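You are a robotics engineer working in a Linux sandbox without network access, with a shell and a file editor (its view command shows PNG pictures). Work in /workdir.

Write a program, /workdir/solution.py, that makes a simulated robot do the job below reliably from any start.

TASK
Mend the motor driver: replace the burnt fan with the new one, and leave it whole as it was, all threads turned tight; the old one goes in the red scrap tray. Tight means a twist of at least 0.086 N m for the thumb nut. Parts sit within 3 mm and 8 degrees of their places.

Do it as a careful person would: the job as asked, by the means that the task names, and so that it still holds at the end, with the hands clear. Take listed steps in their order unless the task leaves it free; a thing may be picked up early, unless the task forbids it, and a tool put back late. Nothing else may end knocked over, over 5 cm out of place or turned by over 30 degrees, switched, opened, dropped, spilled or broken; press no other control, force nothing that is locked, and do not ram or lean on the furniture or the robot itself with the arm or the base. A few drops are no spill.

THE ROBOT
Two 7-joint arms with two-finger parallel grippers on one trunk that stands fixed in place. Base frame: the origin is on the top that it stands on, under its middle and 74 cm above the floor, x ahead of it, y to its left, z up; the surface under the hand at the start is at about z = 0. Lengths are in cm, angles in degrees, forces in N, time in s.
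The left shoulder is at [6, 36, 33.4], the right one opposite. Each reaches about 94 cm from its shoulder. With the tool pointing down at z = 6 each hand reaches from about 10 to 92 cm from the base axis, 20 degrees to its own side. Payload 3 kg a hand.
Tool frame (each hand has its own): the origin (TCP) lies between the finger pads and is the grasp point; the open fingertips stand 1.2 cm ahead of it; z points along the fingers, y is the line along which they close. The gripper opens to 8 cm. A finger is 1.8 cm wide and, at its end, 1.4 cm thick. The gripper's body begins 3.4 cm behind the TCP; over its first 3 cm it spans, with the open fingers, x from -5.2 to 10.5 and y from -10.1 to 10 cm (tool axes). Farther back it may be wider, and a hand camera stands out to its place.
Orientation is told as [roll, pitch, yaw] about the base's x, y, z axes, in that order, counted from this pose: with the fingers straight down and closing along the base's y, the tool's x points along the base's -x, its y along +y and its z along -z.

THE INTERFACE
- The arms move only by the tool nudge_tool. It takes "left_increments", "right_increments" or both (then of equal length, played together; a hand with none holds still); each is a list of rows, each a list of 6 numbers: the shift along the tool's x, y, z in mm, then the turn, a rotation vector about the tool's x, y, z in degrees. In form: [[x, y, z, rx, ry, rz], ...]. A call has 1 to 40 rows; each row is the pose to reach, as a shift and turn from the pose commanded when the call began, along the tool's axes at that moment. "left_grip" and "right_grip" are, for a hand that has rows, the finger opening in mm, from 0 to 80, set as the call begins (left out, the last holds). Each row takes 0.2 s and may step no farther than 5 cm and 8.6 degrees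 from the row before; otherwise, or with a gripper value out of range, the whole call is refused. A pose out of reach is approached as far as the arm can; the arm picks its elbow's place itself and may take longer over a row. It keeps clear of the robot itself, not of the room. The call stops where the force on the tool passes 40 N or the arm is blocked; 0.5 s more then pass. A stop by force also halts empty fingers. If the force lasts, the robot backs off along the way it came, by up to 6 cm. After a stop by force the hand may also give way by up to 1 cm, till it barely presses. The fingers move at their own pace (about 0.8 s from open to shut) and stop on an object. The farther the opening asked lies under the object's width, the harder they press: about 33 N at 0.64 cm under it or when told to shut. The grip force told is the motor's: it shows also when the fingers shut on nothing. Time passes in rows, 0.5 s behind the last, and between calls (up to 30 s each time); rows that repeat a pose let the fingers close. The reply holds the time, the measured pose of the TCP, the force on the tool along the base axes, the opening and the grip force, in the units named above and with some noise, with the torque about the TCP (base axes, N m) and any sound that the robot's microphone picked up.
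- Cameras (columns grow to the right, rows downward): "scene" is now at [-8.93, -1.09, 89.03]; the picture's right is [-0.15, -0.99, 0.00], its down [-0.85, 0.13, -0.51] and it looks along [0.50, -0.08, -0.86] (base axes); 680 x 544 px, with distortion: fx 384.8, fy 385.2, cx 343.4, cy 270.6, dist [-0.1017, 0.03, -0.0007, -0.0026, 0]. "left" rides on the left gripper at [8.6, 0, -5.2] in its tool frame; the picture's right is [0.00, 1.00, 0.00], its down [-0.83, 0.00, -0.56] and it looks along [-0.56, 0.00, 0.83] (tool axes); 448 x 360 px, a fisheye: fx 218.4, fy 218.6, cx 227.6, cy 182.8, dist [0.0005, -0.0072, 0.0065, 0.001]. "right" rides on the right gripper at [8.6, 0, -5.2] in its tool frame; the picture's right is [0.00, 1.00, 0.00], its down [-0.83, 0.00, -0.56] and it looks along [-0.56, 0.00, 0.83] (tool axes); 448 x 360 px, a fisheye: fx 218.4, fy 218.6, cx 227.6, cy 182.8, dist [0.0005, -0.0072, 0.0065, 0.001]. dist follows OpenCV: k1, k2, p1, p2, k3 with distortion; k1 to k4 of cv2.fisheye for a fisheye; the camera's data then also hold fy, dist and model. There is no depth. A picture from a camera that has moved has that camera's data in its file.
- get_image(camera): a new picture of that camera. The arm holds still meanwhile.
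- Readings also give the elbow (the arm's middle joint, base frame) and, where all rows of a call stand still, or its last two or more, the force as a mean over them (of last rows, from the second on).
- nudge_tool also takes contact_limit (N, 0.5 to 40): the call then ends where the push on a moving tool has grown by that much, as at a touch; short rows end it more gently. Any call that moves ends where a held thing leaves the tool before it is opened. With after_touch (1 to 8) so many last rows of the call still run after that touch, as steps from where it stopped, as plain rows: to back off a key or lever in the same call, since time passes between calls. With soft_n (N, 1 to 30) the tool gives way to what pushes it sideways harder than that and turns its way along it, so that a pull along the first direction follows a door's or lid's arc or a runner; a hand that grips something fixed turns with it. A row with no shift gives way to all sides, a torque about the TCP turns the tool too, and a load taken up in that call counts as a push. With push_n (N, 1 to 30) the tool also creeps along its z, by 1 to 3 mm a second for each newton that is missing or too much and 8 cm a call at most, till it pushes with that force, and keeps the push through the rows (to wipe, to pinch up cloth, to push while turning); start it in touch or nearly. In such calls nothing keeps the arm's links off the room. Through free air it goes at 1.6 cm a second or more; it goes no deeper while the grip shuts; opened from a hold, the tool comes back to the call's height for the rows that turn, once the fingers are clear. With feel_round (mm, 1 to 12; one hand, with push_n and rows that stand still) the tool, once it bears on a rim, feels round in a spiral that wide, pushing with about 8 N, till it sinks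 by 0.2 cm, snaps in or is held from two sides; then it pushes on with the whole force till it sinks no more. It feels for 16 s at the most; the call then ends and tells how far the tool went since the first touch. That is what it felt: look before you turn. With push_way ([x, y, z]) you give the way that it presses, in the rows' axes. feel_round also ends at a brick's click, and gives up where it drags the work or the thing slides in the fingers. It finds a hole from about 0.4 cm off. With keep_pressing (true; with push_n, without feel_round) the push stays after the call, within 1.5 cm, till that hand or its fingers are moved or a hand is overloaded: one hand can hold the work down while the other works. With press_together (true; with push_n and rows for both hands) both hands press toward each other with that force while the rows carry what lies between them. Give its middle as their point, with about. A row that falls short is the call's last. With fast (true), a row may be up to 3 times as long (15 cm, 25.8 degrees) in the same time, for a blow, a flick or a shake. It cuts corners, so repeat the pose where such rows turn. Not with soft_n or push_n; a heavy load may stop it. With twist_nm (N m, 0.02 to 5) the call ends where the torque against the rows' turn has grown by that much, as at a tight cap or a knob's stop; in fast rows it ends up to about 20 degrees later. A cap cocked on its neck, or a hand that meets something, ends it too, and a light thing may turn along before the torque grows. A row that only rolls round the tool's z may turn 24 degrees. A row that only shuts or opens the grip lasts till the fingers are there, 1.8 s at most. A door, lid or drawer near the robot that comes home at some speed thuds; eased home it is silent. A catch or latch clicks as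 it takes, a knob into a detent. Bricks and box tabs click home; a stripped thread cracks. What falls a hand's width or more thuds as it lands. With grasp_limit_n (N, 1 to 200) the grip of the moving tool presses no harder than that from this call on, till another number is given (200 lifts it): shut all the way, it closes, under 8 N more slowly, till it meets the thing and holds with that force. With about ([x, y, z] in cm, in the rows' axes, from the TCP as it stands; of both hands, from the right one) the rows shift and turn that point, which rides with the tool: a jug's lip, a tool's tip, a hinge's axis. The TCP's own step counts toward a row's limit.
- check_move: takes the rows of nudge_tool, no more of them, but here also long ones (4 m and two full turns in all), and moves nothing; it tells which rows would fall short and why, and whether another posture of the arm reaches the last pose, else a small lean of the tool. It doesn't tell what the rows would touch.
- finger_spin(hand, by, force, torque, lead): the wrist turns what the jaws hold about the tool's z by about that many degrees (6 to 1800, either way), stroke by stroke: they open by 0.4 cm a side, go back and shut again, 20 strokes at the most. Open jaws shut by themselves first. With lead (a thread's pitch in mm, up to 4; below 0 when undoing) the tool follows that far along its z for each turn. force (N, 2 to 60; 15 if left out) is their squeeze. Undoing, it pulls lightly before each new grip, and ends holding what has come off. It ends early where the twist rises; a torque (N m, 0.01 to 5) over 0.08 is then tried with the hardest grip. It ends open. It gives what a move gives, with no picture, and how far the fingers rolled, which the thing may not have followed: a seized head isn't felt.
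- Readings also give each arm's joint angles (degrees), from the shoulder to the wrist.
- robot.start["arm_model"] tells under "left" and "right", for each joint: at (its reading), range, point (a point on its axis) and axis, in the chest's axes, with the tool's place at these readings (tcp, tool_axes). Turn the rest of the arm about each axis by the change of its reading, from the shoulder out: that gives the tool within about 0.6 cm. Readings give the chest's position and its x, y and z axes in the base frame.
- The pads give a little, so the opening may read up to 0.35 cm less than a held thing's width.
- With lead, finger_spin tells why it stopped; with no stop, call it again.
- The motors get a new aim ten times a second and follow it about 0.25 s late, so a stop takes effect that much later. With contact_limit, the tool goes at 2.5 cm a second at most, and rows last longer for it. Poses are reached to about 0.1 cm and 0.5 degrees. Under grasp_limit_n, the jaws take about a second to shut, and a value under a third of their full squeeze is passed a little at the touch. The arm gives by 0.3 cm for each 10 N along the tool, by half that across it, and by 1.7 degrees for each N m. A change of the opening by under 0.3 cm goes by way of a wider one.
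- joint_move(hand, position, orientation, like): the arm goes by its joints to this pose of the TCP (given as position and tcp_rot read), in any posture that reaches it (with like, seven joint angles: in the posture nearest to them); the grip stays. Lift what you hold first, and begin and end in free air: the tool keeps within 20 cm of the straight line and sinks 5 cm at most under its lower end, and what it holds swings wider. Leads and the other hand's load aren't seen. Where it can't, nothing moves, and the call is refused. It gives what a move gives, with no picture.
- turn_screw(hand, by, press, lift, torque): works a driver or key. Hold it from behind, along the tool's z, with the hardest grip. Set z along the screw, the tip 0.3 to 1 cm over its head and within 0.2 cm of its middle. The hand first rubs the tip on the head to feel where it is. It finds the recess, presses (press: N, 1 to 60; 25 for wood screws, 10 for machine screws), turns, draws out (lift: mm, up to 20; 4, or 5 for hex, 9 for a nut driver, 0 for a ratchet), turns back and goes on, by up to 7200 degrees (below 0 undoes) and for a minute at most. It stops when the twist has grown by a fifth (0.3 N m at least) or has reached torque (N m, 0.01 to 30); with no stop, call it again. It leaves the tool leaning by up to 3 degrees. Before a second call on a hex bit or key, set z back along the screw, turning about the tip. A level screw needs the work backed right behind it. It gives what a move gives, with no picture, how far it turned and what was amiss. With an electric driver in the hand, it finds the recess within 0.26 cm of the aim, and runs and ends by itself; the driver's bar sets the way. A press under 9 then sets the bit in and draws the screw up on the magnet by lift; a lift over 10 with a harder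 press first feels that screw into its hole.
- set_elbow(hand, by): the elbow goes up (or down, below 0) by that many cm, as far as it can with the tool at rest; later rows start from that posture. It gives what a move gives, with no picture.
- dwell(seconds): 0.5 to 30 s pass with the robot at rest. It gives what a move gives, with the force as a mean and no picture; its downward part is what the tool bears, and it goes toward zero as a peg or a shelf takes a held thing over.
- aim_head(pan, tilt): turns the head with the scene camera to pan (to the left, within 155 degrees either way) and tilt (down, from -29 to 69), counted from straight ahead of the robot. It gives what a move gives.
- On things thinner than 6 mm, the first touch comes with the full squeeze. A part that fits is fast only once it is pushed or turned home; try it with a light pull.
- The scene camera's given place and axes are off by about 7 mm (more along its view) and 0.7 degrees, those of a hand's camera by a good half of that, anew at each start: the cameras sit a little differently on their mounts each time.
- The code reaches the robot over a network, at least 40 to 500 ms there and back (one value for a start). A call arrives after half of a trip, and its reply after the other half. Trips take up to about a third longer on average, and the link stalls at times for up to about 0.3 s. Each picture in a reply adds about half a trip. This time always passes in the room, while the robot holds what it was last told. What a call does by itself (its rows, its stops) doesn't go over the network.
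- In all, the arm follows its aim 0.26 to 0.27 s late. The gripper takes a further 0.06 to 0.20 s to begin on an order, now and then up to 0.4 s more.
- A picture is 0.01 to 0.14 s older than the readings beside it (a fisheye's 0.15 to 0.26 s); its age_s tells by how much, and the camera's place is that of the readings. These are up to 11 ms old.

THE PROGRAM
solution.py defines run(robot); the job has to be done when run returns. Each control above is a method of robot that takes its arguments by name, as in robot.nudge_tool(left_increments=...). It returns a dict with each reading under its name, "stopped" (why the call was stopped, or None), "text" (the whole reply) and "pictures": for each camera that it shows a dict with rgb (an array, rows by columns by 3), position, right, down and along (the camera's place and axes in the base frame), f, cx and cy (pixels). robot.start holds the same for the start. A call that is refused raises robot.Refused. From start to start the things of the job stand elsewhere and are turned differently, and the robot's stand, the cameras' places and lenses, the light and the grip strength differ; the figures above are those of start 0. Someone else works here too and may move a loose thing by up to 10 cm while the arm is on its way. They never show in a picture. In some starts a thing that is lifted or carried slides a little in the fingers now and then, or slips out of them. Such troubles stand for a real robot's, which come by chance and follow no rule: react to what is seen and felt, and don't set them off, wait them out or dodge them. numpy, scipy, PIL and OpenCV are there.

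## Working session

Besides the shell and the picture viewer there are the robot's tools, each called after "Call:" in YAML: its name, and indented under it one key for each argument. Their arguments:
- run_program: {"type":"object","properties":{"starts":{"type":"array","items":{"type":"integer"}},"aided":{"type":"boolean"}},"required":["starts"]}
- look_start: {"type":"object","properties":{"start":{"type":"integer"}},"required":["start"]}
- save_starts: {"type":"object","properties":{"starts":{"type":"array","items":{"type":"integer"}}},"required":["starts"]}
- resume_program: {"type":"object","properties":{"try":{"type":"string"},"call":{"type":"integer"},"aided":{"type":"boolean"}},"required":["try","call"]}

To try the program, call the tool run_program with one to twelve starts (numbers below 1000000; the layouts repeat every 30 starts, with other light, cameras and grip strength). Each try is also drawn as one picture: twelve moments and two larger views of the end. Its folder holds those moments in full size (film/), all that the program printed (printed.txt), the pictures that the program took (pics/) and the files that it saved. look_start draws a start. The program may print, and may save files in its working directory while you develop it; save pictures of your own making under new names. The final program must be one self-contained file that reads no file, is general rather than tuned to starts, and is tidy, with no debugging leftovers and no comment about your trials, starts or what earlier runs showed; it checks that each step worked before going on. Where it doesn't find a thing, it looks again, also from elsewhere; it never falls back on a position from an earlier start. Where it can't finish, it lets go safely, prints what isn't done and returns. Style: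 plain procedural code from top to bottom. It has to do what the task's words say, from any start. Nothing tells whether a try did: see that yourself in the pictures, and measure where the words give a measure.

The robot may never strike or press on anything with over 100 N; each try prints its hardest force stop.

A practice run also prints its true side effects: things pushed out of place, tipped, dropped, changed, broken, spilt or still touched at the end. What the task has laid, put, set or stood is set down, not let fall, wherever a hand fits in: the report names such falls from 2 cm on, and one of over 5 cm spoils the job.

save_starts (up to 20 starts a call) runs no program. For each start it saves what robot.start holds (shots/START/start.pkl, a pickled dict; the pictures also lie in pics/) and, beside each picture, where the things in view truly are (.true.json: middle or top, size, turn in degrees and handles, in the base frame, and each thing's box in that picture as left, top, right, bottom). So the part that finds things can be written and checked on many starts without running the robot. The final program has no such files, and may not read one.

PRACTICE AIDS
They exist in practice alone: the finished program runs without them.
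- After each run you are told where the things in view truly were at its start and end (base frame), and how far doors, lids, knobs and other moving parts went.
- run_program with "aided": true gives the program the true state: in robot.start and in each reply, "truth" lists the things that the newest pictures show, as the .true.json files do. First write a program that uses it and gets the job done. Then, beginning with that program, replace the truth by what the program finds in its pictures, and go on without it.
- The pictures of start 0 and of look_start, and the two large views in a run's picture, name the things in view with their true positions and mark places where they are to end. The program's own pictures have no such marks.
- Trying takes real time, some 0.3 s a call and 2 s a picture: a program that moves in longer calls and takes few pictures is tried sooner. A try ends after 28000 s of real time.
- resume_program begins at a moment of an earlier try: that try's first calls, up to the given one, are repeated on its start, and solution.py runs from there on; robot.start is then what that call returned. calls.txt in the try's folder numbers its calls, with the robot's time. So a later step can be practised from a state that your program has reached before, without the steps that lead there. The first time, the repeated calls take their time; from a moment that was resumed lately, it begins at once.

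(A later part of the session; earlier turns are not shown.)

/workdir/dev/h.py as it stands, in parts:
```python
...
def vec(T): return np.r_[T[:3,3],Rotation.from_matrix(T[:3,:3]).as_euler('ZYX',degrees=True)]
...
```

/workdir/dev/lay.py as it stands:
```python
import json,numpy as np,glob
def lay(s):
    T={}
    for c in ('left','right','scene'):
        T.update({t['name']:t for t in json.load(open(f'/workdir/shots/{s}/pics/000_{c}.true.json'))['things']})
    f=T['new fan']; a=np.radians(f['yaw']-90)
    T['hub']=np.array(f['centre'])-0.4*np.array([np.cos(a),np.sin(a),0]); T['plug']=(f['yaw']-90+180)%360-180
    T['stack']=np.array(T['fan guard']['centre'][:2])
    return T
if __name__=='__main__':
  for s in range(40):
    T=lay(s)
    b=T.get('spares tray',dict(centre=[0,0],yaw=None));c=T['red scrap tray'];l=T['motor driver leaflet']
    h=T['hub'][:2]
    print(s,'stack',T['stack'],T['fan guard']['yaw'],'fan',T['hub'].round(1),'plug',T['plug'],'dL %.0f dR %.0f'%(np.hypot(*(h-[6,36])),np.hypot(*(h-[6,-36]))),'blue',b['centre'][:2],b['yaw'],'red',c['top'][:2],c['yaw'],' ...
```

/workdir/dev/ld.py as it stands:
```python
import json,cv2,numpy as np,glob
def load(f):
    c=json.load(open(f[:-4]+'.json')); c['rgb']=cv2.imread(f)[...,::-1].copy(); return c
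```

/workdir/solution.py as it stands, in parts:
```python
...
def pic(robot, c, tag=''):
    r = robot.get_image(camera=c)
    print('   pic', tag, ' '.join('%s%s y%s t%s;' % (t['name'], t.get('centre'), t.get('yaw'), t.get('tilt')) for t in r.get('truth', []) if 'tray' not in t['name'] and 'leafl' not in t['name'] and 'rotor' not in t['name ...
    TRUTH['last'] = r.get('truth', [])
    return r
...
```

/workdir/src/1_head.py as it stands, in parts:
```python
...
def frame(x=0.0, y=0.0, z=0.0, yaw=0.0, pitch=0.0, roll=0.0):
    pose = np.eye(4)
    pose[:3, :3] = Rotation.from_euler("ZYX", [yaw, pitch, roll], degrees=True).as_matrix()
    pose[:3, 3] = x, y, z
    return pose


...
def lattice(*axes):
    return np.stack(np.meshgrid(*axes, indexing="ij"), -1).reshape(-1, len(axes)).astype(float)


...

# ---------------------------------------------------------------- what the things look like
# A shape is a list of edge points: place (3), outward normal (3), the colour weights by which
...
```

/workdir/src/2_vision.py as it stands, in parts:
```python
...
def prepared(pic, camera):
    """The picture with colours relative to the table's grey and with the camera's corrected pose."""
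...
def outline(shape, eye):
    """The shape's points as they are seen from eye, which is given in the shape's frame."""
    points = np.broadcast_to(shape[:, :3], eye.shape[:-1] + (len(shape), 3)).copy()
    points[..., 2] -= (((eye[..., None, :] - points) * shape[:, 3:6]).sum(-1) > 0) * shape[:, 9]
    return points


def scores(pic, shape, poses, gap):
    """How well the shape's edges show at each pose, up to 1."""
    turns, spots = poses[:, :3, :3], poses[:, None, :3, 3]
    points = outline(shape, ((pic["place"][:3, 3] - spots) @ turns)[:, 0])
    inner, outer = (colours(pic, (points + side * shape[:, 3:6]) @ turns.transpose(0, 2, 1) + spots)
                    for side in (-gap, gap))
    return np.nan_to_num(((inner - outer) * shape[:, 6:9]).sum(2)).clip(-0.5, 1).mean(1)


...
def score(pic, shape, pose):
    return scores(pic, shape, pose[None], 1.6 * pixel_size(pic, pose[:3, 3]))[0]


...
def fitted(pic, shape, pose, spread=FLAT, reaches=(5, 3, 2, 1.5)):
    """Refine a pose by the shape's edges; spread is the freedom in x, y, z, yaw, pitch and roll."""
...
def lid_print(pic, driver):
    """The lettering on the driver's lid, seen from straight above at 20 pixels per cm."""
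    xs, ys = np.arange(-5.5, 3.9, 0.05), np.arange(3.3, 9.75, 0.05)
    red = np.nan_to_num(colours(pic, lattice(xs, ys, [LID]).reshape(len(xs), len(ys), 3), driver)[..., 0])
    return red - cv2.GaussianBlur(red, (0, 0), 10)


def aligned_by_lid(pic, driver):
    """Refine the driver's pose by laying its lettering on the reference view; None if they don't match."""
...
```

View /tmp/a.png

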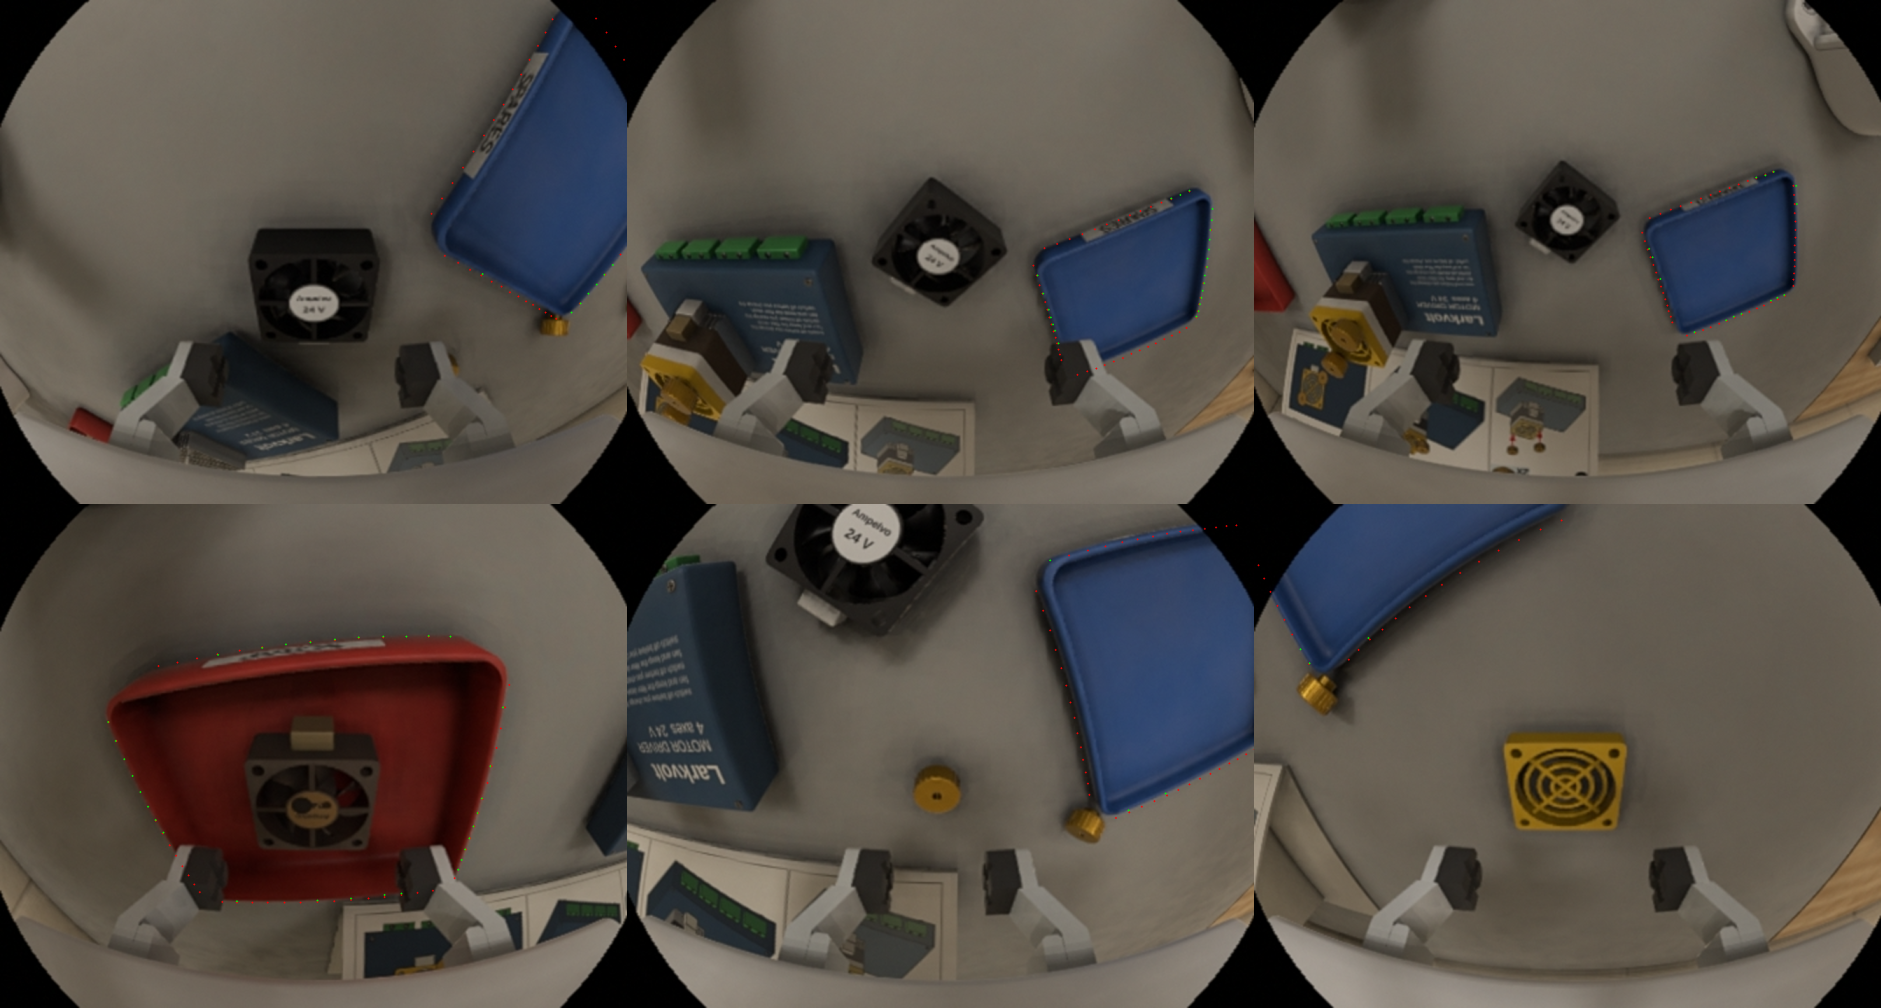

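```bash
cd /workdir && cp solution.py dev/exp015.py && python3 - <<'E'
s=open('src/1_head.py').read()
a=s.index('# ---------------------------------------------------------------- what the things look like')
s=s[:a]+'''# ---------------------------------------------------------------- the things of the job

STUDS = {"near nut": (-2, 2), "far nut": (2, -2)}
FANS = ("burnt fan", "new fan")
SEAT = {"burnt fan": 5.0, "new fan": 5.0, "filter": 7.0, "guard": 7.9, "near nut": 8.8, "far nut": 8.8}
HEIGHT = {"burnt fan": 2.0, "new fan": 2.0, "filter": 0.9, "guard": 0.9, "near nut": 1.4, "far nut": 1.4}
WIDTH = {name: 2.0 if name in STUDS else 5.0 for name in SEAT}
TRAYS = {"scrap tray": (6.25, 7.0, 3.0), "spares tray": (6.25, 6.25, 1.4)}   # half sizes and height
TRAY_FLOOR = 0.4
LID = 3.55
STUD_TIP = 9.6
TIGHT = 0.12      # twist in N m to which the nuts are turned

readings = {}     # the robot's latest readings
places = {}       # pose of each thing that stands or lies free
mounted = []      # parts that sit on the driver
held = {}         # name, hand and pose in the hand of the part that is being carried
cameras = {}      # correction of each camera's given pose, and the reference view of the driver's lid


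def seat(name):
    return places["driver"] @ frame(*STUDS.get(name, (0, 0)), SEAT[name])


# ---------------------------------------------------------------- what they look like
# A shape is a list of edge points: place (3), outward normal (3), the colour weights by which the
# inside exceeds the outside (3), and the depth and inset of the wall below the edge (2).

LIGHT = np.array([1, 1, 1]) / 3
YELLOW = np.array([0.5, 0.5, -1])
BLUE = np.array([-1, 0, 1])
RED = np.array([1, -1, 0])


def edge_points(xy, normals, z, colour, wall=(0, 0)):
    n = len(xy)
    return np.c_[xy, np.zeros(n) + z, normals, np.zeros(n), np.tile(np.r_[colour, wall], (n, 1))]


def circle(x, y, z, radius, count, colour, wall=(0, 0)):
    angle = (np.arange(count) + 0.5) * 2 * np.pi / count
    out = np.c_[np.cos(angle), np.sin(angle)]
    return edge_points(out * radius + [x, y], out, z, colour, wall)


def rectangle(x, y, z, half_x, half_y, count, colour, wall=(0, 0)):
    along, one = np.linspace(-0.85, 0.85, count), np.ones(count)
    xy = np.r_[np.c_[one, along], np.c_[-one, along], np.c_[along, one], np.c_[along, -one]]
    normals = np.repeat([[1, 0], [-1, 0], [0, 1], [0, -1]], count, 0)
    return edge_points(xy * [half_x, half_y] + [x, y], normals, z, colour, wall)


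def corner_holes(z, colour):
    return np.vstack([circle(x, y, z, 0.23, 12, colour) for x, y in lattice([-2, 2], [-2, 2])])


def fan_shape(label):
    return np.r_[rectangle(0, 0, 2, 2.5, 2.5, 12, -LIGHT / 0.35, (2, 0)), circle(0, 0, 2, 1.03, 36, label)]


def fan_face():
    """The opening, the holes and the four struts of a fan."""
    along = np.array([-1.9, -1.7, -1.5, 1.5, 1.7, 1.9])
    struts = [edge_points(np.c_[along, 0 * along + 0.11 * side], np.tile([0, side], (6, 1)), 2, LIGHT / 0.15)
              for side in (-1, 1)]
    crossed = [strut[:, [1, 0, 2, 4, 3, 5, 6, 7, 8, 9, 10]] for strut in struts]
    return np.vstack([circle(0, 0, 2, 2.3, 28, -LIGHT / 0.15), corner_holes(2, -LIGHT / 0.15)] + struts + crossed)


def driver_shape():
    box = rectangle(-0.82, 2.515, 3.45, 4.96, 7.44, 24, BLUE / 0.2, (3.4, 0))
    box[box[:, 3] < 0, 9] = 2.0
    return box


def leaflet_shape():
    """The foot, the sides and the dark panel of the leaflet, whose pose lies in the middle of its foot."""
    across, up = np.linspace(-20, 20, 21), np.linspace(0.4, 9.5, 12)
    foot = edge_points(np.c_[0 * across + 0.1, across], np.tile([-1, 0], (21, 1)), 0, LIGHT / 0.25)
    sides = [edge_points(np.c_[up, 0 * up + 21 * side], np.tile([0, side], (12, 1)), 0, LIGHT / 0.25)
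             for side in (-1, 1)]
    shape = np.vstack([foot, rectangle(3.4, -12.2, 0, 2.2, 6.9, 6, -LIGHT / 0.6)] + sides)
    shape[:, 2] = shape[:, 0] * 26.5 / 13.6
    return shape


SHAPES = {
    "driver": driver_shape(),
    "leaflet": leaflet_shape(),
    "scrap tray": rectangle(0, 0, 2.9, 6.25, 7, 14, RED / 0.3, (2.85, 0.4)),
    "spares tray": rectangle(0, 0, 1.3, 6.25, 6.25, 14, BLUE / 0.35, (1.25, 0.45)),
    "new fan": fan_shape(LIGHT / 0.6),
    "burnt fan": fan_shape(-BLUE / 0.25),
    "filter": np.r_[circle(0, 0, 0.9, 2.13, 56, BLUE / 0.6 - LIGHT / 0.8),
                    rectangle(0, 0, 0.9, 2.49, 2.49, 10, LIGHT / 0.3)],
    "guard": rectangle(0, 0, 0.9, 2.495, 2.495, 14, YELLOW / 0.5, (0.86, 0)),
    **dict.fromkeys(STUDS, circle(0, 0, 1.4, 0.99, 40, YELLOW / 0.35, (0.9, 0))),
}
DETAILS = {   # what only a hand's camera resolves
    "filter": corner_holes(0.9, -LIGHT / 0.35),
    "guard": np.r_[corner_holes(0.9, -LIGHT / 0.3), circle(0, 0, 0.9, 2.235, 36, -LIGHT / 0.25)],
    **dict.fromkeys(FANS, fan_face()),
    **dict.fromkeys(STUDS, circle(0, 0, 1.4, 0.207, 12, -LIGHT / 0.2)),
}


def shape_in(pic, name):
    close = pic["model"] == "fisheye" and name in DETAILS
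    return np.r_[SHAPES[name], DETAILS[name]] if close else SHAPES[name]


def stack_shape():
    """Guard and nuts as they sit on the whole driver."""
    guard = np.r_[SHAPES["guard"], DETAILS["guard"]]
    guard = guard[guard[:, 0] * guard[:, 1] > 0]
    guard[:, 2] += SEAT["guard"]
    return np.vstack([guard] + [circle(x, y, 10.2, 0.207, 16, -LIGHT / 0.25) for x, y in STUDS.values()])


'''
open('src/1_head.py','w').write(s)
s=open('src/2_vision.py').read()
old=s[s.index("    points = np.broadcast_to(shape"):s.index("def scores")]
s=s.replace(old,'''    normal, depth, inset, up = shape[:, 3:6], shape[:, 9:10], shape[:, 10:], np.array([0, 0, 1])
    wall_shows = ((eye[..., None, :] - shape[:, :3]) * (normal * depth - up * inset)).sum(-1, keepdims=True) > 0
    return shape[:, :3] - wall_shows * (up * depth + normal * inset)


''')
open('src/2_vision.py','w').write(s+'\n\n')
E
python3 - <<'E'
exec(open('/workdir/dev/h.py').read())
import os; os.chdir('/workdir')
cameras.update(pickle.load(open('dev/cam0.pkl','rb')))
for name,fs,c,yaw in (('spares tray',('009/168','004/031','004/029','008/066','008/092','004/033'),(25.6,25.4),25),('scrap tray',('008/150','004/004','008/143'),(26.2,-28.9),6)):
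  P=[prepared(load('runs/%s_start0/pics/%s_left.png'%tuple(f.split('/'))),'left') for f in fs]
  hx,hy,hz=TRAYS[name]
  for d in (0,-.1):
   for ins in (0.2,.35,.5,.65):
    S=rectangle(0,0,hz-.1,hx+d,hy+d,14,SHAPES[name][0,6:9],(hz-.15,ins)); T=frame(*c,0,yaw)
    F=[fitted(p,S,T) for p in P]
    print(name,d,ins,np.round([score(p,S,f) for p,f in zip(P,F)],2),[vec(inv(T)@f)[[0,1]].round(1).tolist() for f in F])
# ECC sign test
p=prepared(load('runs/004_start0/pics/008_left.png'),'left'); D=frame(27.1,-3.7)
cameras['lid']=lid_print(p,D)
for e in (frame(.1,0),frame(0,.1),frame(0,0,0,1),frame(.2,-.15,0,-1.5)):
    r=aligned_by_lid(p,D@e); print(None if r is None else vec(inv(D)@r).round(3))
E
```

```text
spares tray 0 0.2 [0.34 0.52 0.69 0.5  0.29 0.53] [[0.1, 0.2], [-0.4, 0.1], [-0.1, 0.2], [-0.2, 0.2], [-0.2, -0.1], [0.2, 0.1]]
spares tray 0 0.35 [0.47 0.52 0.75 0.52 0.29 0.58] [[0.3, 0.2], [0.3, 0.1], [-0.1, 0.2], [-0.2, 0.1], [-0.1, -0.1], [0.1, 0.1]]
spares tray 0 0.5 [0.47 0.54 0.75 0.51 0.29 0.56] [[0.2, 0.2], [0.1, 0.1], [-0.1, 0.2], [-0.2, 0.1], [-0.1, -0.1], [-0.0, 0.1]]
spares tray 0 0.65 [0.46 0.58 0.73 0.51 0.29 0.53] [[0.1, 0.2], [-0.1, 0.1], [-0.1, 0.2], [-0.2, 0.1], [-0.1, -0.1], [-0.1, 0.1]]
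spares tray -0.1 0.2 [0.47 0.42 0.61 0.41 0.29 0.58] [[0.3, 0.1], [-0.3, -0.0], [0.1, 0.1], [-0.0, 0.1], [-0.1, -0.2], [0.1, 0.0]]
spares tray -0.1 0.35 [0.47 0.48 0.6  0.4  0.29 0.56] [[0.2, 0.1], [0.1, 0.1], [0.0, 0.1], [-0.0, -0.0], [0.0, -0.2], [0.0, 0.0]]
spares tray -0.1 0.5 [0.46 0.51 0.58 0.4  0.29 0.52] [[0.1, 0.1], [-0.0, 0.1], [-0.1, 0.1], [-0.0, -0.0], [0.0, -0.2], [-0.1, -0.0]]
spares tray -0.1 0.65 [0.45 0.53 0.46 0.4  0.29 0.46] [[-0.0, 0.1], [-0.2, -0.0], [-0.0, 0.1], [-0.0, -0.0], [0.0, -0.2], [-0.2, -0.0]]
scrap tray 0 0.2 [0.66 0.76 0.46] [[0.2, 0.0], [0.2, -0.3], [0.1, -0.3]]
scrap tray 0 0.35 [0.71 0.76 0.46] [[0.0, 0.0], [0.2, -0.2], [0.1, -0.1]]
scrap tray 0 0.5 [0.71 0.76 0.46] [[-0.1, 0.0], [0.2, -0.1], [0.1, 0.0]]
scrap tray 0 0.65 [0.67 0.73 0.46] [[-0.3, 0.0], [0.2, 0.1], [0.1, 0.2]]
scrap tray -0.1 0.2 [0.57 0.69 0.46] [[0.1, 0.1], [0.3, -0.3], [0.2, -0.2]]
scrap tray -0.1 0.35 [0.56 0.67 0.46] [[-0.1, 0.1], [0.3, -0.1], [0.2, -0.0]]
scrap tray -0.1 0.5 [0.51 0.72 0.46] [[-0.2, 0.1], [0.2, 0.0], [0.2, 0.1]]
scrap tray -0.1 0.65 [0.3  0.63 0.47] [[0.1, 0.1], [0.3, 0.2], [0.2, 0.3]]
[-0.     0.     0.    -0.004  0.     0.   ]
[ 0.002 -0.     0.     0.017  0.     0.   ]
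[0.001 0.    0.    0.005 0.    0.   ]
None
```

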